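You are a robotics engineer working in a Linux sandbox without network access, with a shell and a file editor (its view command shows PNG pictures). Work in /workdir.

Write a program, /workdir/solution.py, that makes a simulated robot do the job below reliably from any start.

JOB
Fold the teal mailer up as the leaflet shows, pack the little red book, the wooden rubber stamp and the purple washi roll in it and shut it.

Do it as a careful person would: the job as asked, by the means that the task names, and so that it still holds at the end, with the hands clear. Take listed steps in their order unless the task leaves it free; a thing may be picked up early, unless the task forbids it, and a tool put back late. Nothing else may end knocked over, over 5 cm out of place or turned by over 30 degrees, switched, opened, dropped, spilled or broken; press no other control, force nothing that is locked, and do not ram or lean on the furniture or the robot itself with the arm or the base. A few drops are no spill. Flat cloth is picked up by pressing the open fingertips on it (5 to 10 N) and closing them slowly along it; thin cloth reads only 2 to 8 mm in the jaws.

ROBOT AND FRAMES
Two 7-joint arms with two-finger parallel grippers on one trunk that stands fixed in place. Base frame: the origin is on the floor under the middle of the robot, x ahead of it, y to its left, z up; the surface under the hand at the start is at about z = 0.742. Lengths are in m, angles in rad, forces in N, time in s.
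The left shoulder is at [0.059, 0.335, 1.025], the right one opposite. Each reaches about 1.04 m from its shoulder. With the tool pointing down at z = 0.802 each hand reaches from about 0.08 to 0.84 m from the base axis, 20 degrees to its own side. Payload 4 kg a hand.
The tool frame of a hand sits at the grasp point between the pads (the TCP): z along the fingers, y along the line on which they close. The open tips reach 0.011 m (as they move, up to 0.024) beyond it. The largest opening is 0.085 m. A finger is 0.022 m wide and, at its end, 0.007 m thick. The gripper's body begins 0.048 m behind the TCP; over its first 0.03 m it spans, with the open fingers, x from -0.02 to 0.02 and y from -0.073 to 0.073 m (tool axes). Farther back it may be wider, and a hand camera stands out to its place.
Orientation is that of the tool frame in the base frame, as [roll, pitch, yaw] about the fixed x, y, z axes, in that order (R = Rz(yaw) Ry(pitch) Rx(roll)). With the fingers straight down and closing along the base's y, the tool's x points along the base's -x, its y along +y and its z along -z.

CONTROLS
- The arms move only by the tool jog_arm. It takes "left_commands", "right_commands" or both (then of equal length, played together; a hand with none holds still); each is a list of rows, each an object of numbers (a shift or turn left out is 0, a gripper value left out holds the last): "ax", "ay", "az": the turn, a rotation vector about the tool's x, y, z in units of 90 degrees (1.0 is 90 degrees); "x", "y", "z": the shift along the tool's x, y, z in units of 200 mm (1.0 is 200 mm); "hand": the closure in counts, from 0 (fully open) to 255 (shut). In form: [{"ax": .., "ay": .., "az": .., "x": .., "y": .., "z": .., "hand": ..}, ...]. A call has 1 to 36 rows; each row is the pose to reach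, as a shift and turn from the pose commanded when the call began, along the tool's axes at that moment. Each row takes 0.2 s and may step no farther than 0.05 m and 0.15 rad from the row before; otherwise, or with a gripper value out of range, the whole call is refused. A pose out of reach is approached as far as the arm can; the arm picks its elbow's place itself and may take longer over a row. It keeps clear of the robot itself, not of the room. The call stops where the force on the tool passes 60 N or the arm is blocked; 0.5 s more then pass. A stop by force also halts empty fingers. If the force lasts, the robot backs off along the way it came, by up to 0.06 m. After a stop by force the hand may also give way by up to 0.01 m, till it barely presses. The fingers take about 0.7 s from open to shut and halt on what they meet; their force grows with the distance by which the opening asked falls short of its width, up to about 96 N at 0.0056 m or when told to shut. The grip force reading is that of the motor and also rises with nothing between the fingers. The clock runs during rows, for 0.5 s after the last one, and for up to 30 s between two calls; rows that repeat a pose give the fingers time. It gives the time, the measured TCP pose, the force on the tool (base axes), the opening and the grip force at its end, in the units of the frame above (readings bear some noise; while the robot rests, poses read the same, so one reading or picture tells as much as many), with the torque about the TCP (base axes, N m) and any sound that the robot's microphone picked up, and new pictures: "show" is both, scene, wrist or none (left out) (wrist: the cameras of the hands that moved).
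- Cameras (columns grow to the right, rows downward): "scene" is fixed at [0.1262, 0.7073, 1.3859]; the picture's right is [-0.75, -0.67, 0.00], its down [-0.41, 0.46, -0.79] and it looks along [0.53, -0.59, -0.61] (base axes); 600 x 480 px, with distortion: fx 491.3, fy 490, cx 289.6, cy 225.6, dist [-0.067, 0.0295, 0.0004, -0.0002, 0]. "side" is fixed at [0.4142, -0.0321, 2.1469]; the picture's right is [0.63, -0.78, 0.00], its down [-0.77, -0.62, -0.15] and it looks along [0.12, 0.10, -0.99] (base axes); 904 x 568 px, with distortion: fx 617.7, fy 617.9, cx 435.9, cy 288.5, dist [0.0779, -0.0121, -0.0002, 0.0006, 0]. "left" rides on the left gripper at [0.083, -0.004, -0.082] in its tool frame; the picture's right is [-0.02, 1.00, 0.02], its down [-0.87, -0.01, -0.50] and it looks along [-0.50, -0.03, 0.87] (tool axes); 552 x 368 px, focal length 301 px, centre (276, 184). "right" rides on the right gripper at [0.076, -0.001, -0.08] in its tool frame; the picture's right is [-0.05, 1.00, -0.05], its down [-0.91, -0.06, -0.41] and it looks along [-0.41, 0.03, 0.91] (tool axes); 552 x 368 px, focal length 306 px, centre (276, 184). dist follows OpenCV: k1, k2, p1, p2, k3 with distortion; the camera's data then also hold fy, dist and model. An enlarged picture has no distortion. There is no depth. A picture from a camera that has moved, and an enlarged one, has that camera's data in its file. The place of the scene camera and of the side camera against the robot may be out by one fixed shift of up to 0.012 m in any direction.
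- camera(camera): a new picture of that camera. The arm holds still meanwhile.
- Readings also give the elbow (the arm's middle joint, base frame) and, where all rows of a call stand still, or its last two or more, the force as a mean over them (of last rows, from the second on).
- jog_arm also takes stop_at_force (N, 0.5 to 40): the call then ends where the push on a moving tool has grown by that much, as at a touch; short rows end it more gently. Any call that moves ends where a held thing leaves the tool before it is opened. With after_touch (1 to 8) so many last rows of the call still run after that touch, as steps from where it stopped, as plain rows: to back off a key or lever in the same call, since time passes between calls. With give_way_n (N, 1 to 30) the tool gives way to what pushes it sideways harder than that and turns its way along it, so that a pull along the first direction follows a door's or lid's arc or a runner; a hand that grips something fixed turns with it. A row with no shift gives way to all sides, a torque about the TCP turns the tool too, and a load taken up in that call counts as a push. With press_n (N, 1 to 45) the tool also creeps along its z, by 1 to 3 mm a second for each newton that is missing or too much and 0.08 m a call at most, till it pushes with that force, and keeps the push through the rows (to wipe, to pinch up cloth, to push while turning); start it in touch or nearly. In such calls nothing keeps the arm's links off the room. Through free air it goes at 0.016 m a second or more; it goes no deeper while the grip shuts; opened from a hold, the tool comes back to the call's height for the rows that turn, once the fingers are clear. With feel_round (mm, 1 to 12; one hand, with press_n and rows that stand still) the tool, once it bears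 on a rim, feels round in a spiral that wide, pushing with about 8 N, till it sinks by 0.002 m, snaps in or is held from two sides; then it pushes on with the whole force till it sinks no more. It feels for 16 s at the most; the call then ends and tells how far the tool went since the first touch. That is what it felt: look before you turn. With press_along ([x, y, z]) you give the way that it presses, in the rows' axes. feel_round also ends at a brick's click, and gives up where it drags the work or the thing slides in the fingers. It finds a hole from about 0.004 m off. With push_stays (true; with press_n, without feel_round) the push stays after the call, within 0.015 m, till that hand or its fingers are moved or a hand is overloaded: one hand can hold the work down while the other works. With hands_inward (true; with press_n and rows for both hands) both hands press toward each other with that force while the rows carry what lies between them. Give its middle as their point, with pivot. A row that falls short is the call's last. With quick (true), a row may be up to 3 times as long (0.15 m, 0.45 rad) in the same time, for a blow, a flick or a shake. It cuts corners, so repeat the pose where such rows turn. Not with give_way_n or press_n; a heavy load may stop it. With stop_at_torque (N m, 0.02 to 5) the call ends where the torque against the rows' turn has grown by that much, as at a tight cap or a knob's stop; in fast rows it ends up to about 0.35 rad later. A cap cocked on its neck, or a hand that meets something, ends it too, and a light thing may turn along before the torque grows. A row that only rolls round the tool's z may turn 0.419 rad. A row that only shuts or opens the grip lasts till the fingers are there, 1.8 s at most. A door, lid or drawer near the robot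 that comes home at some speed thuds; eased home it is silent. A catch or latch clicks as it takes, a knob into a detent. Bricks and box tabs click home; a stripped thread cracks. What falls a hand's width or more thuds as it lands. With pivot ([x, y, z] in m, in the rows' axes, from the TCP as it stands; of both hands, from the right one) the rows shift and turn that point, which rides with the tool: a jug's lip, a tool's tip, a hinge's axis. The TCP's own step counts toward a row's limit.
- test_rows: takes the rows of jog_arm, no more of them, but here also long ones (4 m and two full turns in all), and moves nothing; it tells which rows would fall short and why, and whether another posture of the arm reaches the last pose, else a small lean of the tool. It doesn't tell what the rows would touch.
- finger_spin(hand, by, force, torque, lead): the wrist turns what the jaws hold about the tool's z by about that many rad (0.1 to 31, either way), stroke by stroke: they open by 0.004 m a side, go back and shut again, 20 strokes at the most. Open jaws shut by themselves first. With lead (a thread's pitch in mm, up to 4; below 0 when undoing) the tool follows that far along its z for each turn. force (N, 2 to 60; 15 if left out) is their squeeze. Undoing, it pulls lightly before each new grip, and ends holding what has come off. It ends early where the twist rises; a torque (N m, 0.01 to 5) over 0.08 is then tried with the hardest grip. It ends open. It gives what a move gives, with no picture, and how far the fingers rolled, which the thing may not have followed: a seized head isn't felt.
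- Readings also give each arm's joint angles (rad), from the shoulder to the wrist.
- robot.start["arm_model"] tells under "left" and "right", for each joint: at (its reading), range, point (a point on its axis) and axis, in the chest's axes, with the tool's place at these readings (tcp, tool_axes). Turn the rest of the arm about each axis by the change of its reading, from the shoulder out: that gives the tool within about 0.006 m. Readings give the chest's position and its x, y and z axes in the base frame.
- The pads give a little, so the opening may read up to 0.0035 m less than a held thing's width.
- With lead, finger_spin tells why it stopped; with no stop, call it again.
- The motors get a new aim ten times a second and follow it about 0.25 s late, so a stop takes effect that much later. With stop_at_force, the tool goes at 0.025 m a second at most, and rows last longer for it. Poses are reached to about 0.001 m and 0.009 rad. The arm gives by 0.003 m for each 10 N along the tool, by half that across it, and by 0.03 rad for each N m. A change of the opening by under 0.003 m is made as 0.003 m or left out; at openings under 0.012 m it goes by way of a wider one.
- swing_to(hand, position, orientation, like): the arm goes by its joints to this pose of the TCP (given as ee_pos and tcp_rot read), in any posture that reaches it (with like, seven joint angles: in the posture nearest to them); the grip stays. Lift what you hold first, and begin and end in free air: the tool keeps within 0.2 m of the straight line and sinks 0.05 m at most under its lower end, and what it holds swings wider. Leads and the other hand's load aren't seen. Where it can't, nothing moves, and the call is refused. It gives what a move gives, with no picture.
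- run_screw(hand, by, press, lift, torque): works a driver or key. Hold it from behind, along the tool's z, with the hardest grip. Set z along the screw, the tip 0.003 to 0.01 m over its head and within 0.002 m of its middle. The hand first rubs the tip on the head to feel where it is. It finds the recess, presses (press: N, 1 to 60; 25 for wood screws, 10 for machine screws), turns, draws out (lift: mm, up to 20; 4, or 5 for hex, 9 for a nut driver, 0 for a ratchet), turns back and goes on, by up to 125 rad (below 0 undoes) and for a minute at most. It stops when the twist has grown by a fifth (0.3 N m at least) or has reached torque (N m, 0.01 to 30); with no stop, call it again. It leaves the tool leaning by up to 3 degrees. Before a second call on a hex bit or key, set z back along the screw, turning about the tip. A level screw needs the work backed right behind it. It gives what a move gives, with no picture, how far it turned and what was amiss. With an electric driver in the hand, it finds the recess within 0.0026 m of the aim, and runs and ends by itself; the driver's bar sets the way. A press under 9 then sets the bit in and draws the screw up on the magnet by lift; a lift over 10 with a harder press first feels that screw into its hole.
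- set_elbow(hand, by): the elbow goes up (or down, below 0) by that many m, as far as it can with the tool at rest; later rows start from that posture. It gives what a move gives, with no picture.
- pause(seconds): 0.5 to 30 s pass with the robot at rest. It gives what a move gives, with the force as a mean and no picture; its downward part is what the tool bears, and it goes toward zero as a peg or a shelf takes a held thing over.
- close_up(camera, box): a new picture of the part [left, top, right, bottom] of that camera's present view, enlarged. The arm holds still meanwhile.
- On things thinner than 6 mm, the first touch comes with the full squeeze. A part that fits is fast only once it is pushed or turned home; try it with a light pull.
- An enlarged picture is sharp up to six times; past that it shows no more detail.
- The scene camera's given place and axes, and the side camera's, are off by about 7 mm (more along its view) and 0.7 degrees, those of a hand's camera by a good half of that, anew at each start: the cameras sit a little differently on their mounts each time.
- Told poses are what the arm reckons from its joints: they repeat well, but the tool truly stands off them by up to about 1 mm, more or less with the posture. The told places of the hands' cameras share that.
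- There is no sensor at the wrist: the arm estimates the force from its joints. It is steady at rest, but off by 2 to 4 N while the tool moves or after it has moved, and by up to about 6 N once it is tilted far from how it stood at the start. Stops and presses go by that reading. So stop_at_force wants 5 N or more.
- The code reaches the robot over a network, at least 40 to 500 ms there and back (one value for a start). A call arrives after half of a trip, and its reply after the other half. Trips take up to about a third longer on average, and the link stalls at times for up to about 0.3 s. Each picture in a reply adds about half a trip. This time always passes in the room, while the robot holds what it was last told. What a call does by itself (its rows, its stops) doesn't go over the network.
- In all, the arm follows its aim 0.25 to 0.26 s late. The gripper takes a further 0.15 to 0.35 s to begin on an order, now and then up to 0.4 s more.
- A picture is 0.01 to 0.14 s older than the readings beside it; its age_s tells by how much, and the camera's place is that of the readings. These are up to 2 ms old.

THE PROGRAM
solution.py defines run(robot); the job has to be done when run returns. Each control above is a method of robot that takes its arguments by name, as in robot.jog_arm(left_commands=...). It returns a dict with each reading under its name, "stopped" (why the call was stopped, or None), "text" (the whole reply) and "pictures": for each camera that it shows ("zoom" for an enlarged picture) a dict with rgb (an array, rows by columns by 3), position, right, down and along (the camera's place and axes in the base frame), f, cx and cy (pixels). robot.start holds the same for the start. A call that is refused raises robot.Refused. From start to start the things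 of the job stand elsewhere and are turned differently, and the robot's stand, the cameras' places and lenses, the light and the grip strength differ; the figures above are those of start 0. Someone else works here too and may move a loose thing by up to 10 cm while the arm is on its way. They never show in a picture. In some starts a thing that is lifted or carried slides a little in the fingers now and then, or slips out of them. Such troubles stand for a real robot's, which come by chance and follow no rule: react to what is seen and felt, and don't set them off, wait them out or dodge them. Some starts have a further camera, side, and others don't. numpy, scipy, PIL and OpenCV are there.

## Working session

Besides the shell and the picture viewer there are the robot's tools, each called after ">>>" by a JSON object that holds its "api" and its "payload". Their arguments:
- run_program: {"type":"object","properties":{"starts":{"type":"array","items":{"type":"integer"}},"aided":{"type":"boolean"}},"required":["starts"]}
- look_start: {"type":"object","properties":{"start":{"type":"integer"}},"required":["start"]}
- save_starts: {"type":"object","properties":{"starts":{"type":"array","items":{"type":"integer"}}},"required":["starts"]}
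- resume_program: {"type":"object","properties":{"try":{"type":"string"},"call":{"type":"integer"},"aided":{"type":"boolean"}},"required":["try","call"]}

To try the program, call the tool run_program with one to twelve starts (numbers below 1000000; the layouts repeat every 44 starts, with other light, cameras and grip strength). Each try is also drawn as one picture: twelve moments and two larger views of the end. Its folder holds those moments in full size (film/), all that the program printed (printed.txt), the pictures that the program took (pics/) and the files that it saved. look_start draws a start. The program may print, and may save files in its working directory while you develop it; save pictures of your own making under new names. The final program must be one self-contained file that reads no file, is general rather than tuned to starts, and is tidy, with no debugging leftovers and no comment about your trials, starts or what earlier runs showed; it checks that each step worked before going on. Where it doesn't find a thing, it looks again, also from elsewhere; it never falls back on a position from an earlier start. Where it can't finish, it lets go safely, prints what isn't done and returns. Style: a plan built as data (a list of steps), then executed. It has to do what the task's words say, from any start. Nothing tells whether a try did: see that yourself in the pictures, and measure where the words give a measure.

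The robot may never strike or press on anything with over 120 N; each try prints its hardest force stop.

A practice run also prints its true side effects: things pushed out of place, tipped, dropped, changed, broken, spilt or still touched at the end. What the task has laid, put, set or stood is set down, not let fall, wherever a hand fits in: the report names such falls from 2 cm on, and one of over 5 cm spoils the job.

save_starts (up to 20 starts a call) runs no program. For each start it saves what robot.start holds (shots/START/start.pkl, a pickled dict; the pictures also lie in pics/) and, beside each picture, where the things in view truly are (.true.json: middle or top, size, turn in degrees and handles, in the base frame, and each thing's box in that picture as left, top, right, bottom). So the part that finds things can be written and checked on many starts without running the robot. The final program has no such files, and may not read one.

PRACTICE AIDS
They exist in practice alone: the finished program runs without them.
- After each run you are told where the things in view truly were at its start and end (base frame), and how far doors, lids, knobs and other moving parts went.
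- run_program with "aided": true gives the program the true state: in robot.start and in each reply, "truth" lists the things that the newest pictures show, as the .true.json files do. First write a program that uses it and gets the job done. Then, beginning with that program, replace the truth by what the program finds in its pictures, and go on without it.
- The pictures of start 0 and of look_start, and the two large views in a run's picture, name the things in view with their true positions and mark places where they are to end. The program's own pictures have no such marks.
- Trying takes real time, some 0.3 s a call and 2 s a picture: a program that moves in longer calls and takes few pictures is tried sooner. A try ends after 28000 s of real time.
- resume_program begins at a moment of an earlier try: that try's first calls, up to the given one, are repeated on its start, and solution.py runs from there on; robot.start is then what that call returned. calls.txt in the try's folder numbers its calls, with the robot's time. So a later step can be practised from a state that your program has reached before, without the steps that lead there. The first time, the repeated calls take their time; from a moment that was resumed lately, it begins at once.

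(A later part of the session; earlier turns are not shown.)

>>> {"api": "run_program", "payload": {"starts": [2000,2001,2002,2003,2004,2005,2006,2007,2008,2009,2010,2011]}}

```text
start 2000: the program ran to its end; ended at 717 s after 379 calls; force stops 0; side effects: none; picture: runs/070_start2000/film.png
truly, at the start (base frame, m): teal mailer middle [0.413, 0.217, 0.748], turned -74.0 degrees; little red book middle [0.537, -0.225, 0.761], turned -95.0 degrees; teal mailer inside top [0.417, 0.218, 0.749], turned -74.0 degrees; wooden rubber stamp middle [0.46, -0.218, 0.761], turned 163.0 degrees; purple washi roll middle [0.389, -0.205, 0.761], turned 3.0 degrees; teal mailer back wall middle [0.505, 0.244, 0.748], turned to -0.0 degrees (shut 90.0, open 0.0); teal mailer right back ear middle [0.538, 0.127, 0.748], turned to 0.0 degrees (shut 90.0, open 0.0); teal mailer lid middle [0.595, 0.27, 0.748], turned to -0.0 degrees (shut 90.0, open 0.0); teal mailer left back ear middle [0.469, 0.36, 0.748], turned to 0.0 degrees (shut 90.0, open 0.0); teal mailer right outer wall middle [0.451, 0.087, 0.748], turned to -0.0 degrees (shut 90.0, open 0.0); teal mailer right lid wing middle [0.627, 0.16, 0.748], turned to 0.0 degrees (shut 90.0, open 0.0); teal mailer left lid wing middle [0.563, 0.38, 0.748], turned to 0.0 degrees (shut 90.0, open 0.0); order board middle [0.46, -0.218, 0.754], turned -95.0 degrees; teal mailer left outer wall middle [0.375, 0.346, 0.748], turned to -0.0 degrees (shut 90.0, open 0.0); teal mailer right wall top middle [0.462, 0.049, 0.748], turned to 0.0 degrees (shut 90.0, open 0.0); teal mailer front wall middle [0.322, 0.19, 0.748], turned to 0.0 degrees (shut 90.0, open 0.0)
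truly, at the end (base frame, m): teal mailer middle [0.487, 0.199, 0.748], turned -90.0 degrees; little red book middle [0.49, 0.249, 0.758], turned 178.0 degrees; teal mailer inside top [0.491, 0.199, 0.749], turned -90.0 degrees; wooden rubber stamp middle [0.461, 0.172, 0.758], turned -91.0 degrees; purple washi roll middle [0.511, 0.169, 0.758], turned 33.0 degrees; teal mailer left wall top middle [0.488, 0.294, 0.821], turned to 87.9 degrees (shut 90.0, open 0.0); teal mailer right wall top middle [0.486, 0.104, 0.821], turned to 86.7 degrees (shut 90.0, open 0.0); teal mailer left lid wing middle [0.489, 0.285, 0.791], turned to 93.0 degrees (shut 90.0, open 0.0); teal mailer lid middle [0.487, 0.199, 0.819], turned to 91.5 degrees (shut 90.0, open 0.0); teal mailer left front ear middle [0.455, 0.295, 0.783], turned to 89.5 degrees (shut 90.0, open 0.0); teal mailer right back ear middle [0.518, 0.104, 0.783], turned to 89.5 degrees (shut 90.0, open 0.0); teal mailer left inner wall middle [0.488, 0.291, 0.785], turned to 91.5 degrees (shut 90.0, open 0.0); teal mailer left outer wall middle [0.488, 0.298, 0.785], turned to 89.6 degrees (shut 90.0, open 0.0); teal mailer right outer wall middle [0.486, 0.101, 0.785], turned to 89.6 degrees (shut 90.0, open 0.0); teal mailer right lid wing middle [0.488, 0.114, 0.791], turned to 93.7 degrees (shut 90.0, open 0.0); teal mailer left back ear middle [0.52, 0.294, 0.783], turned to 89.5 degrees (shut 90.0, open 0.0)
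truly, parts that move: teal mailer back wall turns from 90 (shut) to 0 (open) degrees: -0 at the start, -0 to 163.1 on the way, 90.8 at the end; teal mailer right back ear turns from 90 (shut) to 0 (open) degrees: 0 at the start, -78.8 to 164.2 on the way, 89.5 at the end; teal mailer lid turns from 90 (shut) to 0 (open) degrees: -0 at the start, -31.3 to 91.5 on the way, 91.5 at the end; teal mailer left back ear turns from 90 (shut) to 0 (open) degrees: 0 at the start, -78.8 to 166 on the way, 89.5 at the end; teal mailer right outer wall turns from 90 (shut) to 0 (open) degrees: -0 at the start, -0 to 90.4 on the way, 89.6 at the end; teal mailer right lid wing turns from 90 (shut) to 0 (open) degrees: 0 at the start, 0 to 160.5 on the way, 93.7 at the end; teal mailer left lid wing turns from 90 (shut) to 0 (open) degrees: 0 at the start, -0.2 to 159.2 on the way, 93 at the end; teal mailer left outer wall turns from 90 (shut) to 0 (open) degrees: -0 at the start, -0 to 90.4 on the way, 89.6 at the end
The mailer is folded, packed and shut.

start 2001: the program ran to its end; ended at 689 s after 379 calls; force stops 0; side effects: none; picture: runs/070_start2001/film.png
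truly, at the start (base frame, m): teal mailer middle [0.491, 0.26, 0.745], turned -85.0 degrees; little red book middle [0.644, -0.165, 0.757], turned 71.0 degrees; teal mailer inside top [0.495, 0.26, 0.747], turned -85.0 degrees; wooden rubber stamp middle [0.546, -0.128, 0.758], turned 175.0 degrees; purple washi roll middle [0.48, -0.137, 0.757], turned 7.0 degrees; order board middle [0.558, -0.153, 0.75], turned -88.0 degrees; teal mailer front wall middle [0.397, 0.251, 0.745], turned to 0.0 degrees (shut 90.0, open 0.0); teal mailer left front ear middle [0.387, 0.372, 0.745], turned to -0.0 degrees (shut 90.0, open 0.0); teal mailer left outer wall middle [0.479, 0.394, 0.745], turned to -0.0 degrees (shut 90.0, open 0.0); teal mailer left wall top middle [0.475, 0.434, 0.745], turned to 0.0 degrees (shut 90.0, open 0.0); folded red t-shirt middle [0.719, -0.339, 0.774]; teal mailer back wall middle [0.587, 0.269, 0.745], turned to -0.0 degrees (shut 90.0, open 0.0); teal mailer left back ear middle [0.574, 0.389, 0.745], turned to 0.0 degrees (shut 90.0, open 0.0); teal mailer left inner wall middle [0.472, 0.473, 0.745], turned to 0.0 degrees (shut 90.0, open 0.0); folded red t-shirt middle [0.723, -0.331, 0.754]; teal mailer right inner wall middle [0.511, 0.046, 0.745], turned to 0.0 degrees (shut 90.0, open 0.0)
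truly, at the end (base frame, m): teal mailer middle [0.498, 0.202, 0.745], turned -90.0 degrees; little red book middle [0.503, 0.251, 0.755], turned -2.0 degrees; teal mailer inside top [0.502, 0.202, 0.747], turned -90.0 degrees; wooden rubber stamp middle [0.473, 0.174, 0.755], turned -91.0 degrees; purple washi roll middle [0.526, 0.172, 0.754], turned 36.0 degrees; teal mailer left wall top middle [0.498, 0.297, 0.818], turned to 88.6 degrees (shut 90.0, open 0.0); teal mailer right wall top middle [0.497, 0.107, 0.818], turned to 87.6 degrees (shut 90.0, open 0.0); teal mailer left lid wing middle [0.5, 0.288, 0.789], turned to 92.6 degrees (shut 90.0, open 0.0); teal mailer lid middle [0.498, 0.202, 0.816], turned to 91.5 degrees (shut 90.0, open 0.0); teal mailer right back ear middle [0.529, 0.107, 0.78], turned to 89.5 degrees (shut 90.0, open 0.0); teal mailer left front ear middle [0.466, 0.297, 0.781], turned to 89.5 degrees (shut 90.0, open 0.0); teal mailer left inner wall middle [0.498, 0.293, 0.782], turned to 90.8 degrees (shut 90.0, open 0.0); teal mailer left outer wall middle [0.498, 0.301, 0.782], turned to 89.6 degrees (shut 90.0, open 0.0); teal mailer right outer wall middle [0.497, 0.104, 0.782], turned to 89.6 degrees (shut 90.0, open 0.0); teal mailer right lid wing middle [0.499, 0.117, 0.789], turned to 93.9 degrees (shut 90.0, open 0.0); teal mailer right inner wall middle [0.497, 0.111, 0.783], turned to 91.8 degrees (shut 90.0, open 0.0)
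truly, parts that move: teal mailer front wall turns from 90 (shut) to 0 (open) degrees: 0 at the start, 0 to 161.4 on the way, 89.4 at the end; teal mailer left front ear turns from 90 (shut) to 0 (open) degrees: -0 at the start, -78.5 to 171.3 on the way, 89.5 at the end; teal mailer left outer wall turns from 90 (shut) to 0 (open) degrees: -0 at the start, -0 to 90.4 on the way, 89.6 at the end; teal mailer left wall top turns from 90 (shut) to 0 (open) degrees: 0 at the start, 0 to 99.1 on the way, 88.6 at the end; teal mailer back wall turns from 90 (shut) to 0 (open) degrees: -0 at the start, -0 to 162.9 on the way, 90.8 at the end; teal mailer left back ear turns from 90 (shut) to 0 (open) degrees: 0 at the start, -78.8 to 163.6 on the way, 89.5 at the end; teal mailer left inner wall turns from 90 (shut) to 0 (open) degrees: 0 at the start, 0 to 106 on the way, 90.8 at the end; teal mailer right inner wall turns from 90 (shut) to 0 (open) degrees: 0 at the start, 0 to 108.8 on the way, 91.8 at the end
The mailer is folded, packed and shut.

start 2002: the program ran to its end; ended at 713 s after 381 calls; force stops 0; side effects: none; picture: runs/070_start2002/film.png
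truly, at the start (base frame, m): teal mailer middle [0.348, 0.249, 0.733], turned -80.0 degrees; little red book middle [0.513, -0.145, 0.745], turned 85.0 degrees; teal mailer inside top [0.352, 0.25, 0.734], turned -80.0 degrees; wooden rubber stamp middle [0.44, -0.14, 0.745], turned -78.0 degrees; purple washi roll middle [0.352, -0.157, 0.745], turned 4.0 degrees; order board middle [0.445, -0.131, 0.738], turned -88.0 degrees; teal mailer back wall middle [0.442, 0.267, 0.733], turned to -0.0 degrees (shut 90.0, open 0.0); teal mailer lid middle [0.535, 0.284, 0.733], turned to -0.0 degrees (shut 90.0, open 0.0); teal mailer right back ear middle [0.463, 0.147, 0.733], turned to 0.0 degrees (shut 90.0, open 0.0); teal mailer right lid wing middle [0.555, 0.171, 0.733], turned to 0.0 degrees (shut 90.0, open 0.0); teal mailer left back ear middle [0.419, 0.386, 0.733], turned to 0.0 degrees (shut 90.0, open 0.0); teal mailer left lid wing middle [0.514, 0.396, 0.733], turned to 0.0 degrees (shut 90.0, open 0.0); teal mailer tuck flap middle [0.623, 0.3, 0.733], turned to -0.0 degrees (shut 90.0, open 0.0); teal mailer right inner wall middle [0.387, 0.039, 0.733], turned to 0.0 degrees (shut 90.0, open 0.0); teal mailer right outer wall middle [0.373, 0.117, 0.733], turned to -0.0 degrees (shut 90.0, open 0.0); teal mailer right wall top middle [0.38, 0.077, 0.733], turned to 0.0 degrees (shut 90.0, open 0.0)
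truly, at the end (base frame, m): teal mailer middle [0.494, 0.201, 0.733], turned -90.0 degrees; little red book middle [0.492, 0.249, 0.743], turned -1.0 degrees; teal mailer inside top [0.498, 0.201, 0.734], turned -90.0 degrees; wooden rubber stamp middle [0.468, 0.173, 0.743], turned -90.0 degrees; purple washi roll middle [0.518, 0.17, 0.743], turned 35.0 degrees; teal mailer left wall top middle [0.493, 0.297, 0.806], turned to 87.4 degrees (shut 90.0, open 0.0); teal mailer right wall top middle [0.494, 0.106, 0.806], turned to 87.1 degrees (shut 90.0, open 0.0); teal mailer left lid wing middle [0.495, 0.287, 0.776], turned to 92.8 degrees (shut 90.0, open 0.0); teal mailer left front ear middle [0.461, 0.296, 0.768], turned to 89.5 degrees (shut 90.0, open 0.0); teal mailer lid middle [0.494, 0.201, 0.803], turned to 91.5 degrees (shut 90.0, open 0.0); teal mailer left inner wall middle [0.493, 0.293, 0.77], turned to 92.0 degrees (shut 90.0, open 0.0); teal mailer left outer wall middle [0.493, 0.3, 0.769], turned to 89.6 degrees (shut 90.0, open 0.0); teal mailer right outer wall middle [0.494, 0.103, 0.769], turned to 89.6 degrees (shut 90.0, open 0.0); teal mailer right lid wing middle [0.496, 0.115, 0.776], turned to 91.8 degrees (shut 90.0, open 0.0); teal mailer left back ear middle [0.525, 0.297, 0.767], turned to 89.5 degrees (shut 90.0, open 0.0); teal mailer right inner wall middle [0.494, 0.11, 0.77], turned to 92.3 degrees (shut 90.0, open 0.0)
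truly, parts that move: teal mailer back wall turns from 90 (shut) to 0 (open) degrees: -0 at the start, -0 to 163.3 on the way, 90.8 at the end; teal mailer lid turns from 90 (shut) to 0 (open) degrees: -0 at the start, -26.6 to 91.5 on the way, 91.5 at the end; teal mailer right back ear turns from 90 (shut) to 0 (open) degrees: 0 at the start, -78.8 to 166.5 on the way, 89.5 at the end; teal mailer right lid wing turns from 90 (shut) to 0 (open) degrees: 0 at the start, 0 to 157.2 on the way, 91.8 at the end; teal mailer left back ear turns from 90 (shut) to 0 (open) degrees: 0 at the start, -78.8 to 168 on the way, 89.5 at the end; teal mailer left lid wing turns from 90 (shut) to 0 (open) degrees: 0 at the start, -0.1 to 158.6 on the way, 92.8 at the end; teal mailer tuck flap turns from 90 (shut) to 0 (open) degrees: -0 at the start, -0.1 to 118.2 on the way, 88.2 at the end; teal mailer right inner wall turns from 90 (shut) to 0 (open) degrees: 0 at the start, 0 to 109.4 on the way, 92.3 at the end
The mailer is folded, packed and shut.

start 2003: the program ran to its end; ended at 767 s after 460 calls; force stops 0; side effects: none; picture: runs/070_start2003/film.png
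truly, at the start (base frame, m): teal mailer middle [0.311, 0.249, 0.75], turned -87.0 degrees; little red book middle [0.556, -0.06, 0.762], turned 51.0 degrees; teal mailer inside top [0.315, 0.25, 0.751], turned -87.0 degrees; wooden rubber stamp middle [0.447, -0.069, 0.763], turned 16.0 degrees; purple washi roll middle [0.365, -0.065, 0.763], turned -48.0 degrees; teal mailer left lid wing middle [0.495, 0.372, 0.75], turned to 0.0 degrees (shut 90.0, open 0.0); order board middle [0.466, -0.064, 0.756], turned -88.0 degrees; teal mailer tuck flap middle [0.59, 0.262, 0.75], turned to -0.0 degrees (shut 90.0, open 0.0); teal mailer lid middle [0.5, 0.258, 0.75], turned to -0.0 degrees (shut 90.0, open 0.0); teal mailer left back ear middle [0.399, 0.375, 0.75], turned to 0.0 degrees (shut 90.0, open 0.0); teal mailer back wall middle [0.406, 0.254, 0.75], turned to -0.0 degrees (shut 90.0, open 0.0); mailer leaflet middle [0.834, 0.454, 0.881], turned -78.0 degrees; teal mailer right inner wall middle [0.32, 0.036, 0.75], turned to 0.0 degrees (shut 90.0, open 0.0); teal mailer right wall top middle [0.318, 0.075, 0.75], turned to 0.0 degrees (shut 90.0, open 0.0); teal mailer right back ear middle [0.41, 0.132, 0.75], turned to 0.0 degrees (shut 90.0, open 0.0); teal mailer right lid wing middle [0.505, 0.144, 0.75], turned to 0.0 degrees (shut 90.0, open 0.0)
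truly, at the end (base frame, m): teal mailer middle [0.487, 0.231, 0.75], turned -92.0 degrees; little red book middle [0.493, 0.268, 0.759], turned 178.0 degrees; teal mailer inside top [0.491, 0.231, 0.751], turned -92.0 degrees; wooden rubber stamp middle [0.463, 0.203, 0.76], turned 88.0 degrees; purple washi roll middle [0.514, 0.2, 0.759], turned -17.0 degrees; teal mailer left wall top middle [0.49, 0.326, 0.823], turned to 87.4 degrees (shut 90.0, open 0.0); teal mailer right wall top middle [0.484, 0.136, 0.823], turned to 87.8 degrees (shut 90.0, open 0.0); teal mailer left lid wing middle [0.491, 0.316, 0.793], turned to 93.0 degrees (shut 90.0, open 0.0); teal mailer lid middle [0.488, 0.231, 0.82], turned to 91.5 degrees (shut 90.0, open 0.0); teal mailer left front ear middle [0.457, 0.327, 0.785], turned to 89.5 degrees (shut 90.0, open 0.0); teal mailer left inner wall middle [0.49, 0.322, 0.787], turned to 92.0 degrees (shut 90.0, open 0.0); teal mailer left outer wall middle [0.49, 0.329, 0.787], turned to 89.6 degrees (shut 90.0, open 0.0); teal mailer right back ear middle [0.516, 0.135, 0.785], turned to 89.5 degrees (shut 90.0, open 0.0); teal mailer left back ear middle [0.522, 0.325, 0.785], turned to 89.5 degrees (shut 90.0, open 0.0); teal mailer right outer wall middle [0.484, 0.132, 0.787], turned to 89.6 degrees (shut 90.0, open 0.0); teal mailer right lid wing middle [0.486, 0.145, 0.793], turned to 93.2 degrees (shut 90.0, open 0.0)
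truly, parts that move: teal mailer left lid wing turns from 90 (shut) to 0 (open) degrees: 0 at the start, 0 to 159 on the way, 93 at the end; teal mailer tuck flap turns from 90 (shut) to 0 (open) degrees: -0 at the start, -3.7 to 118.6 on the way, 88.2 at the end; teal mailer lid turns from 90 (shut) to 0 (open) degrees: -0 at the start, -19.7 to 91.5 on the way, 91.5 at the end; teal mailer left back ear turns from 90 (shut) to 0 (open) degrees: 0 at the start, -22.4 to 158.3 on the way, 89.5 at the end; teal mailer back wall turns from 90 (shut) to 0 (open) degrees: -0 at the start, -0 to 147.3 on the way, 90.8 at the end; teal mailer right inner wall turns from 90 (shut) to 0 (open) degrees: 0 at the start, 0 to 100 on the way, 91.7 at the end; teal mailer right wall top turns from 90 (shut) to 0 (open) degrees: 0 at the start, -0.1 to 98.8 on the way, 87.8 at the end; teal mailer right back ear turns from 90 (shut) to 0 (open) degrees: 0 at the start, -22.4 to 158.2 on the way, 89.5 at the end
The mailer is folded, packed and shut.

start 2004: the program ran to its end; ended at 716 s after 387 calls; force stops 0; side effects: none; picture: runs/070_start2004/film.png
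truly, at the start (base frame, m): teal mailer middle [0.406, 0.229, 0.734], turned -57.0 degrees; little red book middle [0.526, -0.213, 0.748], turned 92.0 degrees; teal mailer inside top [0.41, 0.231, 0.736], turned -57.0 degrees; wooden rubber stamp middle [0.453, -0.24, 0.748], turned 51.0 degrees; purple washi roll middle [0.38, -0.222, 0.747], turned 140.0 degrees; teal mailer back wall middle [0.487, 0.281, 0.734], turned to -0.0 degrees (shut 90.0, open 0.0); teal mailer right back ear middle [0.551, 0.177, 0.734], turned to 0.0 degrees (shut 90.0, open 0.0); order board middle [0.449, -0.225, 0.74], turned -88.0 degrees; teal mailer lid middle [0.566, 0.331, 0.734], turned to -0.0 degrees (shut 90.0, open 0.0); teal mailer right outer wall middle [0.479, 0.115, 0.734], turned to -0.0 degrees (shut 90.0, open 0.0); teal mailer right lid wing middle [0.627, 0.234, 0.734], turned to 0.0 degrees (shut 90.0, open 0.0); teal mailer left back ear middle [0.42, 0.382, 0.734], turned to 0.0 degrees (shut 90.0, open 0.0); teal mailer right wall top middle [0.5, 0.082, 0.734], turned to 0.0 degrees (shut 90.0, open 0.0); teal mailer front wall middle [0.326, 0.178, 0.734], turned to 0.0 degrees (shut 90.0, open 0.0); teal mailer left outer wall middle [0.334, 0.343, 0.734], turned to -0.0 degrees (shut 90.0, open 0.0); teal mailer left lid wing middle [0.505, 0.427, 0.734], turned to 0.0 degrees (shut 90.0, open 0.0)
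truly, at the end (base frame, m): teal mailer middle [0.501, 0.2, 0.734], turned -91.0 degrees; little red book middle [0.502, 0.249, 0.744], turned -2.0 degrees; teal mailer inside top [0.505, 0.2, 0.736], turned -91.0 degrees; wooden rubber stamp middle [0.474, 0.173, 0.744], turned 89.0 degrees; purple washi roll middle [0.528, 0.171, 0.743], turned 169.0 degrees; teal mailer left wall top middle [0.502, 0.295, 0.807], turned to 88.3 degrees (shut 90.0, open 0.0); teal mailer right wall top middle [0.5, 0.105, 0.807], turned to 87.5 degrees (shut 90.0, open 0.0); teal mailer left lid wing middle [0.504, 0.285, 0.778], turned to 92.8 degrees (shut 90.0, open 0.0); teal mailer right back ear middle [0.532, 0.104, 0.769], turned to 89.5 degrees (shut 90.0, open 0.0); teal mailer lid middle [0.502, 0.2, 0.805], turned to 91.5 degrees (shut 90.0, open 0.0); teal mailer left front ear middle [0.47, 0.295, 0.77], turned to 89.5 degrees (shut 90.0, open 0.0); teal mailer left inner wall middle [0.502, 0.291, 0.771], turned to 91.1 degrees (shut 90.0, open 0.0); teal mailer left outer wall middle [0.503, 0.298, 0.771], turned to 89.6 degrees (shut 90.0, open 0.0); teal mailer right outer wall middle [0.5, 0.101, 0.771], turned to 89.6 degrees (shut 90.0, open 0.0); teal mailer right lid wing middle [0.502, 0.115, 0.778], turned to 95.1 degrees (shut 90.0, open 0.0); teal mailer right inner wall middle [0.5, 0.108, 0.772], turned to 91.9 degrees (shut 90.0, open 0.0)
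truly, parts that move: teal mailer back wall turns from 90 (shut) to 0 (open) degrees: -0 at the start, -0 to 163.2 on the way, 90.8 at the end; teal mailer right back ear turns from 90 (shut) to 0 (open) degrees: 0 at the start, -78.8 to 164 on the way, 89.5 at the end; teal mailer lid turns from 90 (shut) to 0 (open) degrees: -0 at the start, -26.5 to 91.5 on the way, 91.5 at the end; teal mailer right outer wall turns from 90 (shut) to 0 (open) degrees: -0 at the start, -0 to 90.4 on the way, 89.6 at the end; teal mailer right lid wing turns from 90 (shut) to 0 (open) degrees: 0 at the start, 0 to 162.4 on the way, 95.1 at the end; teal mailer left back ear turns from 90 (shut) to 0 (open) degrees: 0 at the start, -78.8 to 164.1 on the way, 89.5 at the end; teal mailer right wall top turns from 90 (shut) to 0 (open) degrees: 0 at the start, -0.4 to 99.2 on the way, 87.5 at the end; teal mailer front wall turns from 90 (shut) to 0 (open) degrees: 0 at the start, 0 to 161.6 on the way, 89.4 at the end
The mailer is folded, packed and shut.

start 2005: the program ran to its end; ended at 793 s after 395 calls; force stops 0; side effects: none; picture: runs/070_start2005/film.png
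truly, at the start (base frame, m): teal mailer middle [0.446, 0.297, 0.744], turned -77.0 degrees; little red book middle [0.575, -0.17, 0.757], turned -45.0 degrees; teal mailer inside top [0.45, 0.297, 0.746], turned -77.0 degrees; wooden rubber stamp middle [0.504, -0.123, 0.757], turned 11.0 degrees; purple washi roll middle [0.427, -0.131, 0.757], turned -33.0 degrees; order board middle [0.502, -0.149, 0.75], turned -96.0 degrees; teal mailer back wall middle [0.539, 0.318, 0.744], turned to -0.0 degrees (shut 90.0, open 0.0); teal mailer front wall middle [0.353, 0.276, 0.744], turned to 0.0 degrees (shut 90.0, open 0.0); teal mailer right outer wall middle [0.475, 0.165, 0.744], turned to -0.0 degrees (shut 90.0, open 0.0); folded red t-shirt middle [0.582, -0.377, 0.773]; teal mailer right back ear middle [0.564, 0.199, 0.744], turned to 0.0 degrees (shut 90.0, open 0.0); teal mailer right front ear middle [0.381, 0.158, 0.744], turned to -0.0 degrees (shut 90.0, open 0.0); teal mailer left outer wall middle [0.416, 0.428, 0.744], turned to -0.0 degrees (shut 90.0, open 0.0); folded red t-shirt middle [0.588, -0.371, 0.753]; teal mailer right wall top middle [0.484, 0.126, 0.744], turned to 0.0 degrees (shut 90.0, open 0.0); teal mailer left back ear middle [0.511, 0.436, 0.744], turned to 0.0 degrees (shut 90.0, open 0.0)
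truly, at the end (base frame, m): teal mailer middle [0.509, 0.198, 0.744], turned -89.0 degrees; little red book middle [0.514, 0.24, 0.754], turned 0.0 degrees; wooden rubber stamp middle [0.484, 0.17, 0.754], turned 91.0 degrees; purple washi roll middle [0.538, 0.168, 0.754], turned -6.0 degrees; teal mailer left wall top middle [0.508, 0.293, 0.818], turned to 86.4 degrees (shut 90.0, open 0.0); teal mailer right wall top middle [0.51, 0.103, 0.817], turned to 90.3 degrees (shut 90.0, open 0.0); teal mailer left lid wing middle [0.51, 0.283, 0.788], turned to 93.5 degrees (shut 90.0, open 0.0); teal mailer lid middle [0.51, 0.198, 0.815], turned to 91.5 degrees (shut 90.0, open 0.0); teal mailer left front ear middle [0.475, 0.293, 0.78], turned to 89.5 degrees (shut 90.0, open 0.0); teal mailer left inner wall middle [0.508, 0.289, 0.782], turned to 93.0 degrees (shut 90.0, open 0.0); teal mailer left outer wall middle [0.508, 0.296, 0.781], turned to 89.6 degrees (shut 90.0, open 0.0); teal mailer right outer wall middle [0.51, 0.099, 0.781], turned to 89.6 degrees (shut 90.0, open 0.0); teal mailer right lid wing middle [0.512, 0.113, 0.788], turned to 93.8 degrees (shut 90.0, open 0.0); teal mailer right inner wall middle [0.51, 0.106, 0.781], turned to 89.2 degrees (shut 90.0, open 0.0); teal mailer left back ear middle [0.54, 0.293, 0.779], turned to 89.5 degrees (shut 90.0, open 0.0); teal mailer front wall middle [0.45, 0.197, 0.781], turned to 89.4 degrees (shut 90.0, open 0.0)
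truly, parts that move: teal mailer back wall turns from 90 (shut) to 0 (open) degrees: -0 at the start, -0 to 163.3 on the way, 90.8 at the end; teal mailer front wall turns from 90 (shut) to 0 (open) degrees: 0 at the start, 0 to 161.5 on the way, 89.4 at the end; teal mailer right outer wall turns from 90 (shut) to 0 (open) degrees: -0 at the start, -0 to 90.4 on the way, 89.6 at the end; teal mailer right back ear turns from 90 (shut) to 0 (open) degrees: 0 at the start, -78.8 to 163.4 on the way, 89.5 at the end; teal mailer right front ear turns from 90 (shut) to 0 (open) degrees: -0 at the start, -78.7 to 171.3 on the way, 89.5 at the end; teal mailer left outer wall turns from 90 (shut) to 0 (open) degrees: -0 at the start, -0 to 90.4 on the way, 89.6 at the end; teal mailer right wall top turns from 90 (shut) to 0 (open) degrees: 0 at the start, -0.3 to 99.1 on the way, 90.3 at the end; teal mailer left back ear turns from 90 (shut) to 0 (open) degrees: 0 at the start, -78.8 to 164.3 on the way, 89.5 at the end
The mailer is folded, packed and shut.

start 2006: the program ran to its end; ended at 676 s after 391 calls; force stops 0; side effects: none; picture: runs/070_start2006/film.png
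truly, at the start (base frame, m): teal mailer middle [0.413, 0.16, 0.743], turned -127.0 degrees; little red book middle [0.472, -0.267, 0.755], turned -158.0 degrees; teal mailer inside top [0.416, 0.158, 0.745], turned -127.0 degrees; wooden rubber stamp middle [0.38, -0.25, 0.756], turned 30.0 degrees; purple washi roll middle [0.322, -0.217, 0.756], turned 159.0 degrees; teal mailer back wall middle [0.489, 0.103, 0.743], turned to -0.0 degrees (shut 90.0, open 0.0); teal mailer left back ear middle [0.561, 0.201, 0.743], turned to 0.0 degrees (shut 90.0, open 0.0); teal mailer lid middle [0.564, 0.046, 0.743], turned to -0.0 degrees (shut 90.0, open 0.0); teal mailer left lid wing middle [0.633, 0.138, 0.743], turned to 0.0 degrees (shut 90.0, open 0.0); teal mailer left outer wall middle [0.494, 0.268, 0.743], turned to -0.0 degrees (shut 90.0, open 0.0); teal mailer right back ear middle [0.415, 0.007, 0.743], turned to 0.0 degrees (shut 90.0, open 0.0); teal mailer tuck flap middle [0.636, -0.008, 0.743], turned to -0.0 degrees (shut 90.0, open 0.0); teal mailer left wall top middle [0.518, 0.3, 0.743], turned to 0.0 degrees (shut 90.0, open 0.0); teal mailer right lid wing middle [0.495, -0.045, 0.743], turned to 0.0 degrees (shut 90.0, open 0.0); teal mailer left inner wall middle [0.541, 0.331, 0.743], turned to 0.0 degrees (shut 90.0, open 0.0); order board middle [0.402, -0.245, 0.749], turned -97.0 degrees
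truly, at the end (base frame, m): teal mailer middle [0.494, 0.199, 0.743], turned -90.0 degrees; little red book middle [0.5, 0.251, 0.752], turned -3.0 degrees; teal mailer inside top [0.498, 0.199, 0.745], turned -90.0 degrees; wooden rubber stamp middle [0.468, 0.173, 0.753], turned 89.0 degrees; purple washi roll middle [0.521, 0.169, 0.753], turned -170.0 degrees; teal mailer left wall top middle [0.495, 0.294, 0.816], turned to 87.4 degrees (shut 90.0, open 0.0); teal mailer right wall top middle [0.494, 0.104, 0.816], turned to 88.0 degrees (shut 90.0, open 0.0); teal mailer left lid wing middle [0.497, 0.285, 0.787], turned to 92.3 degrees (shut 90.0, open 0.0); teal mailer lid middle [0.495, 0.199, 0.814], turned to 91.5 degrees (shut 90.0, open 0.0); teal mailer left front ear middle [0.462, 0.294, 0.779], turned to 89.5 degrees (shut 90.0, open 0.0); teal mailer right back ear middle [0.526, 0.104, 0.778], turned to 89.5 degrees (shut 90.0, open 0.0); teal mailer left inner wall middle [0.495, 0.29, 0.78], turned to 92.0 degrees (shut 90.0, open 0.0); teal mailer left outer wall middle [0.495, 0.297, 0.78], turned to 89.6 degrees (shut 90.0, open 0.0); teal mailer right outer wall middle [0.494, 0.1, 0.78], turned to 89.6 degrees (shut 90.0, open 0.0); teal mailer right lid wing middle [0.495, 0.114, 0.787], turned to 93.4 degrees (shut 90.0, open 0.0); teal mailer left back ear middle [0.527, 0.294, 0.778], turned to 89.5 degrees (shut 90.0, open 0.0)
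truly, parts that move: teal mailer back wall turns from 90 (shut) to 0 (open) degrees: -0 at the start, -0 to 163.1 on the way, 90.8 at the end; teal mailer left back ear turns from 90 (shut) to 0 (open) degrees: 0 at the start, -78.8 to 167.3 on the way, 89.5 at the end; teal mailer lid turns from 90 (shut) to 0 (open) degrees: -0 at the start, -26.4 to 91.5 on the way, 91.5 at the end; teal mailer left lid wing turns from 90 (shut) to 0 (open) degrees: 0 at the start, 0 to 158.2 on the way, 92.3 at the end; teal mailer left outer wall turns from 90 (shut) to 0 (open) degrees: -0 at the start, -0 to 90.4 on the way, 89.6 at the end; teal mailer right back ear turns from 90 (shut) to 0 (open) degrees: 0 at the start, -78.8 to 161.5 on the way, 89.5 at the end; teal mailer tuck flap turns from 90 (shut) to 0 (open) degrees: -0 at the start, -0 to 121.4 on the way, 88.1 at the end; teal mailer left wall top turns from 90 (shut) to 0 (open) degrees: 0 at the start, 0 to 99 on the way, 87.4 at the end
The mailer is folded, packed and shut.

start 2007: the program ran to its end; ended at 235 s after 126 calls; force stops 0; side effects: none; picture: runs/070_start2007/film.png
truly, at the start (base frame, m): teal mailer middle [0.339, 0.202, 0.742], turned -77.0 degrees; little red book middle [0.598, -0.184, 0.754], turned -82.0 degrees; teal mailer inside top [0.343, 0.203, 0.743], turned -77.0 degrees; wooden rubber stamp middle [0.486, -0.208, 0.755], turned -157.0 degrees; purple washi roll middle [0.396, -0.204, 0.755], turned -24.0 degrees; order board middle [0.498, -0.189, 0.747], turned -82.0 degrees; teal mailer right back ear middle [0.457, 0.104, 0.742], turned to 0.0 degrees (shut 90.0, open 0.0); teal mailer back wall middle [0.432, 0.223, 0.742], turned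 to -0.0 degrees (shut 90.0, open 0.0); teal mailer right inner wall middle [0.386, -0.007, 0.742], turned to 0.0 degrees (shut 90.0, open 0.0); teal mailer right outer wall middle [0.368, 0.07, 0.742], turned to -0.0 degrees (shut 90.0, open 0.0); teal mailer right lid wing middle [0.548, 0.132, 0.742], turned to 0.0 degrees (shut 90.0, open 0.0); teal mailer lid middle [0.523, 0.244, 0.742], turned to -0.0 degrees (shut 90.0, open 0.0); teal mailer right wall top middle [0.377, 0.031, 0.742], turned to 0.0 degrees (shut 90.0, open 0.0); folded red t-shirt middle [0.717, -0.351, 0.77]; folded red t-shirt middle [0.716, -0.343, 0.75]; teal mailer right front ear middle [0.274, 0.063, 0.742], turned to -0.0 degrees (shut 90.0, open 0.0)
truly, at the end (base frame, m): teal mailer middle [0.499, 0.215, 0.742], turned -81.0 degrees; little red book middle [0.598, -0.184, 0.754], turned -82.0 degrees; teal mailer inside top [0.502, 0.215, 0.743], turned -81.0 degrees; wooden rubber stamp middle [0.486, -0.208, 0.755], turned -157.0 degrees; purple washi roll middle [0.396, -0.204, 0.755], turned -24.0 degrees; teal mailer left lid wing middle [0.543, 0.337, 0.872], turned to -1.4 degrees (shut 90.0, open 0.0); teal mailer left back ear middle [0.534, 0.343, 0.777], turned to 5.2 degrees (shut 90.0, open 0.0); teal mailer right lid wing middle [0.577, 0.111, 0.872], turned to -0.0 degrees (shut 90.0, open 0.0); teal mailer left wall top middle [0.472, 0.388, 0.742], turned to 0.9 degrees (shut 90.0, open 0.0); teal mailer left inner wall middle [0.466, 0.426, 0.743], turned to 0.1 degrees (shut 90.0, open 0.0); teal mailer left outer wall middle [0.478, 0.348, 0.742], turned to 0.0 degrees (shut 90.0, open 0.0); teal mailer tuck flap middle [0.57, 0.226, 0.961], turned to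 0.6 degrees (shut 90.0, open 0.0); teal mailer lid middle [0.56, 0.224, 0.872], turned to -9.5 degrees (shut 90.0, open 0.0); teal mailer right front ear middle [0.439, 0.091, 0.777], turned to -44.6 degrees (shut 90.0, open 0.0); teal mailer left front ear middle [0.405, 0.315, 0.777], turned to -44.6 degrees (shut 90.0, open 0.0); teal mailer front wall middle [0.441, 0.206, 0.778], turned to 90.6 degrees (shut 90.0, open 0.0)
truly, parts that move: teal mailer right back ear turns from 90 (shut) to 0 (open) degrees: 0 at the start, -78.8 to 0.1 on the way, -44.6 at the end; teal mailer back wall turns from 90 (shut) to 0 (open) degrees: -0 at the start, -0 to 163.3 on the way, 92.7 at the end; teal mailer right inner wall turns from 90 (shut) to 0 (open) degrees: 0 at the start, 0 to 0.5 on the way, 0.5 at the end; teal mailer right outer wall turns from 90 (shut) to 0 (open) degrees: -0 at the start, -0 to 0.6 on the way, 0.5 at the end; teal mailer right lid wing turns from 90 (shut) to 0 (open) degrees: 0 at the start, 0 to 0 on the way, -0 at the end; teal mailer lid turns from 90 (shut) to 0 (open) degrees: -0 at the start, -31.4 to 28.8 on the way, -9.5 at the end; teal mailer right wall top turns from 90 (shut) to 0 (open) degrees: 0 at the start, -0.5 to 0.1 on the way, -0.5 at the end; teal mailer right front ear turns from 90 (shut) to 0 (open) degrees: -0 at the start, -78.9 to -0 on the way, -44.6 at the end
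Could not fold the left ears in: a move fell short: stopped in row 36 (left hand): the arm was blocked; the commanded pose is now the measured one.
Not done: fold the left ears in; change hands; fold the right ears in; set the back wall upright; raise the right outer wall; roll the right inner wall in; change hands; lean the lid back; raise the left outer wall; roll the left inner wall in; draw the box to the tray; let go of the front wall; pack the book; pack the stamp; pack the washi roll; take hold of the lid; fold the right wing in; change hands; fold the left wing in; fold the tuck flap in; change hands; tuck the flap in; press the lid home.

start 2008: the program ran to its end; ended at 722 s after 385 calls; force stops 0; side effects: none; picture: runs/070_start2008/film.png
truly, at the start (base frame, m): teal mailer middle [0.508, 0.346, 0.751], turned -78.0 degrees; little red book middle [0.57, -0.074, 0.763], turned 138.0 degrees; teal mailer inside top [0.512, 0.347, 0.752], turned -78.0 degrees; wooden rubber stamp middle [0.479, -0.096, 0.764], turned 123.0 degrees; purple washi roll middle [0.395, -0.086, 0.764], turned -5.0 degrees; order board middle [0.485, -0.075, 0.757], turned -89.0 degrees; teal mailer left outer wall middle [0.48, 0.478, 0.751], turned to -0.0 degrees (shut 90.0, open 0.0); folded red t-shirt middle [0.684, -0.273, 0.779]; teal mailer left back ear middle [0.575, 0.485, 0.751], turned to 0.0 degrees (shut 90.0, open 0.0); teal mailer back wall middle [0.602, 0.366, 0.751], turned to -0.0 degrees (shut 90.0, open 0.0); teal mailer left wall top middle [0.472, 0.517, 0.751], turned to 0.0 degrees (shut 90.0, open 0.0); folded red t-shirt middle [0.691, -0.267, 0.759]; teal mailer left front ear middle [0.391, 0.446, 0.751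], turned to -0.0 degrees (shut 90.0, open 0.0); teal mailer front wall middle [0.415, 0.327, 0.751], turned to 0.0 degrees (shut 90.0, open 0.0); teal mailer left inner wall middle [0.464, 0.556, 0.751], turned to 0.0 degrees (shut 90.0, open 0.0); teal mailer left lid wing middle [0.67, 0.497, 0.751], turned to 0.0 degrees (shut 90.0, open 0.0)
truly, at the end (base frame, m): teal mailer middle [0.498, 0.21, 0.751], turned -90.0 degrees; little red book middle [0.499, 0.255, 0.76], turned 180.0 degrees; teal mailer inside top [0.502, 0.21, 0.752], turned -90.0 degrees; wooden rubber stamp middle [0.473, 0.182, 0.761], turned -90.0 degrees; purple washi roll middle [0.523, 0.18, 0.76], turned 26.0 degrees; teal mailer left wall top middle [0.497, 0.306, 0.824], turned to 86.6 degrees (shut 90.0, open 0.0); teal mailer right wall top middle [0.498, 0.115, 0.824], turned to 86.3 degrees (shut 90.0, open 0.0); teal mailer left lid wing middle [0.499, 0.296, 0.794], turned to 93.0 degrees (shut 90.0, open 0.0); teal mailer lid middle [0.498, 0.21, 0.822], turned to 91.5 degrees (shut 90.0, open 0.0); teal mailer left front ear middle [0.464, 0.305, 0.786], turned to 89.5 degrees (shut 90.0, open 0.0); teal mailer right back ear middle [0.53, 0.115, 0.786], turned to 89.5 degrees (shut 90.0, open 0.0); teal mailer left inner wall middle [0.497, 0.302, 0.788], turned to 92.9 degrees (shut 90.0, open 0.0); teal mailer left outer wall middle [0.497, 0.309, 0.788], turned to 89.6 degrees (shut 90.0, open 0.0); teal mailer right outer wall middle [0.498, 0.112, 0.788], turned to 89.6 degrees (shut 90.0, open 0.0); teal mailer right lid wing middle [0.5, 0.126, 0.794], turned to 94.4 degrees (shut 90.0, open 0.0); teal mailer left back ear middle [0.529, 0.306, 0.786], turned to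 89.5 degrees (shut 90.0, open 0.0)
truly, parts that move: teal mailer left outer wall turns from 90 (shut) to 0 (open) degrees: -0 at the start, -0 to 90.4 on the way, 89.6 at the end; teal mailer left back ear turns from 90 (shut) to 0 (open) degrees: 0 at the start, -78.8 to 163.9 on the way, 89.5 at the end; teal mailer back wall turns from 90 (shut) to 0 (open) degrees: -0 at the start, -0 to 163.1 on the way, 90.8 at the end; teal mailer left wall top turns from 90 (shut) to 0 (open) degrees: 0 at the start, 0 to 99.1 on the way, 86.6 at the end; teal mailer left front ear turns from 90 (shut) to 0 (open) degrees: -0 at the start, -78.8 to 172 on the way, 89.5 at the end; teal mailer front wall turns from 90 (shut) to 0 (open) degrees: 0 at the start, 0 to 161.5 on the way, 89.4 at the end; teal mailer left inner wall turns from 90 (shut) to 0 (open) degrees: 0 at the start, 0 to 110.7 on the way, 92.9 at the end; teal mailer left lid wing turns from 90 (shut) to 0 (open) degrees: 0 at the start, 0 to 159.3 on the way, 93 at the end
The mailer is folded, packed and shut.

start 2009: the program ran to its end; ended at 772 s after 377 calls; force stops 0; side effects: none; picture: runs/070_start2009/film.png
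truly, at the start (base frame, m): teal mailer middle [0.485, 0.314, 0.74], turned -82.0 degrees; little red book middle [0.62, -0.065, 0.752], turned 26.0 degrees; teal mailer inside top [0.489, 0.314, 0.741], turned -82.0 degrees; wooden rubber stamp middle [0.546, -0.1, 0.753], turned -51.0 degrees; purple washi roll middle [0.472, -0.06, 0.752], turned 144.0 degrees; order board middle [0.541, -0.074, 0.746], turned -84.0 degrees; teal mailer back wall middle [0.58, 0.327, 0.74], turned to -0.0 degrees (shut 90.0, open 0.0); teal mailer left outer wall middle [0.466, 0.447, 0.74], turned to -0.0 degrees (shut 90.0, open 0.0); teal mailer left back ear middle [0.561, 0.447, 0.74], turned to 0.0 degrees (shut 90.0, open 0.0); teal mailer left wall top middle [0.461, 0.487, 0.74], turned to 0.0 degrees (shut 90.0, open 0.0); teal mailer front wall middle [0.391, 0.3, 0.74], turned to 0.0 degrees (shut 90.0, open 0.0); teal mailer left front ear middle [0.375, 0.42, 0.74], turned to -0.0 degrees (shut 90.0, open 0.0); teal mailer left inner wall middle [0.455, 0.526, 0.74], turned to 0.0 degrees (shut 90.0, open 0.0); teal mailer lid middle [0.673, 0.341, 0.74], turned to -0.0 degrees (shut 90.0, open 0.0); teal mailer left lid wing middle [0.657, 0.454, 0.74], turned to 0.0 degrees (shut 90.0, open 0.0); teal mailer right inner wall middle [0.516, 0.102, 0.74], turned to 0.0 degrees (shut 90.0, open 0.0)
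truly, at the end (base frame, m): teal mailer middle [0.501, 0.227, 0.74], turned -90.0 degrees; little red book middle [0.504, 0.27, 0.749], turned 180.0 degrees; teal mailer inside top [0.505, 0.227, 0.741], turned -90.0 degrees; wooden rubber stamp middle [0.473, 0.2, 0.75], turned 90.0 degrees; purple washi roll middle [0.525, 0.197, 0.749], turned 173.0 degrees; teal mailer left wall top middle [0.502, 0.322, 0.813], turned to 87.1 degrees (shut 90.0, open 0.0); teal mailer right wall top middle [0.5, 0.132, 0.813], turned to 86.2 degrees (shut 90.0, open 0.0); teal mailer left lid wing middle [0.503, 0.312, 0.783], turned to 93.4 degrees (shut 90.0, open 0.0); teal mailer lid middle [0.501, 0.227, 0.811], turned to 91.5 degrees (shut 90.0, open 0.0); teal mailer right back ear middle [0.532, 0.131, 0.775], turned to 89.5 degrees (shut 90.0, open 0.0); teal mailer left front ear middle [0.469, 0.322, 0.775], turned to 89.5 degrees (shut 90.0, open 0.0); teal mailer left inner wall middle [0.502, 0.318, 0.777], turned to 92.4 degrees (shut 90.0, open 0.0); teal mailer left outer wall middle [0.502, 0.325, 0.777], turned to 89.6 degrees (shut 90.0, open 0.0); teal mailer right outer wall middle [0.5, 0.128, 0.777], turned to 89.6 degrees (shut 90.0, open 0.0); teal mailer right lid wing middle [0.502, 0.141, 0.783], turned to 93.7 degrees (shut 90.0, open 0.0); teal mailer right inner wall middle [0.5, 0.135, 0.778], turned to 93.3 degrees (shut 90.0, open 0.0)
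truly, parts that move: teal mailer back wall turns from 90 (shut) to 0 (open) degrees: -0 at the start, -0 to 163 on the way, 90.8 at the end; teal mailer left outer wall turns from 90 (shut) to 0 (open) degrees: -0 at the start, -0 to 90.3 on the way, 89.6 at the end; teal mailer left back ear turns from 90 (shut) to 0 (open) degrees: 0 at the start, -78.8 to 164.1 on the way, 89.5 at the end; teal mailer left wall top turns from 90 (shut) to 0 (open) degrees: 0 at the start, 0 to 98.9 on the way, 87.1 at the end; teal mailer front wall turns from 90 (shut) to 0 (open) degrees: 0 at the start, 0 to 161.4 on the way, 89.4 at the end; teal mailer left front ear turns from 90 (shut) to 0 (open) degrees: -0 at the start, -78.3 to 171.8 on the way, 89.5 at the end; teal mailer left inner wall turns from 90 (shut) to 0 (open) degrees: 0 at the start, 0 to 109.1 on the way, 92.4 at the end; teal mailer lid turns from 90 (shut) to 0 (open) degrees: -0 at the start, -26.2 to 91.5 on the way, 91.5 at the end
The mailer is folded, packed and shut.

start 2010: the program ran to its end; ended at 661 s after 388 calls; force stops 0; side effects: none; picture: runs/070_start2010/film.png
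truly, at the start (base frame, m): teal mailer middle [0.397, 0.23, 0.745], turned -97.0 degrees; little red book middle [0.55, -0.203, 0.757], turned -171.0 degrees; teal mailer inside top [0.401, 0.229, 0.746], turned -97.0 degrees; wooden rubber stamp middle [0.405, -0.202, 0.758], turned -96.0 degrees; purple washi roll middle [0.476, -0.214, 0.757], turned -24.0 degrees; teal mailer back wall middle [0.492, 0.218, 0.745], turned to -0.0 degrees (shut 90.0, open 0.0); teal mailer lid middle [0.585, 0.207, 0.745], turned to -0.0 degrees (shut 90.0, open 0.0); teal mailer left back ear middle [0.504, 0.339, 0.745], turned to 0.0 degrees (shut 90.0, open 0.0); teal mailer right back ear middle [0.476, 0.098, 0.745], turned to 0.0 degrees (shut 90.0, open 0.0); teal mailer left lid wing middle [0.598, 0.321, 0.745], turned to 0.0 degrees (shut 90.0, open 0.0); teal mailer left outer wall middle [0.412, 0.364, 0.745], turned to -0.0 degrees (shut 90.0, open 0.0); teal mailer right lid wing middle [0.571, 0.094, 0.745], turned to 0.0 degrees (shut 90.0, open 0.0); teal mailer right outer wall middle [0.381, 0.095, 0.745], turned to -0.0 degrees (shut 90.0, open 0.0); teal mailer tuck flap middle [0.674, 0.197, 0.745], turned to -0.0 degrees (shut 90.0, open 0.0); teal mailer left wall top middle [0.417, 0.403, 0.745], turned to 0.0 degrees (shut 90.0, open 0.0); teal mailer front wall middle [0.302, 0.241, 0.745], turned to 0.0 degrees (shut 90.0, open 0.0)
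truly, at the end (base frame, m): teal mailer middle [0.504, 0.202, 0.745], turned -91.0 degrees; little red book middle [0.508, 0.25, 0.754], turned -3.0 degrees; teal mailer inside top [0.508, 0.202, 0.746], turned -91.0 degrees; wooden rubber stamp middle [0.479, 0.176, 0.755], turned -91.0 degrees; purple washi roll middle [0.533, 0.173, 0.754], turned 5.0 degrees; teal mailer left wall top middle [0.506, 0.298, 0.818], turned to 90.8 degrees (shut 90.0, open 0.0); teal mailer right wall top middle [0.502, 0.107, 0.818], turned to 87.1 degrees (shut 90.0, open 0.0); teal mailer left lid wing middle [0.508, 0.288, 0.788], turned to 93.0 degrees (shut 90.0, open 0.0); teal mailer lid middle [0.505, 0.202, 0.815], turned to 91.5 degrees (shut 90.0, open 0.0); teal mailer right back ear middle [0.534, 0.107, 0.78], turned to 89.5 degrees (shut 90.0, open 0.0); teal mailer left front ear middle [0.473, 0.298, 0.78], turned to 89.5 degrees (shut 90.0, open 0.0); teal mailer left inner wall middle [0.506, 0.294, 0.782], turned to 88.7 degrees (shut 90.0, open 0.0); teal mailer left outer wall middle [0.506, 0.301, 0.782], turned to 89.6 degrees (shut 90.0, open 0.0); teal mailer right outer wall middle [0.502, 0.104, 0.782], turned to 89.6 degrees (shut 90.0, open 0.0); teal mailer right lid wing middle [0.504, 0.117, 0.788], turned to 93.2 degrees (shut 90.0, open 0.0); teal mailer right inner wall middle [0.502, 0.111, 0.782], turned to 92.4 degrees (shut 90.0, open 0.0)
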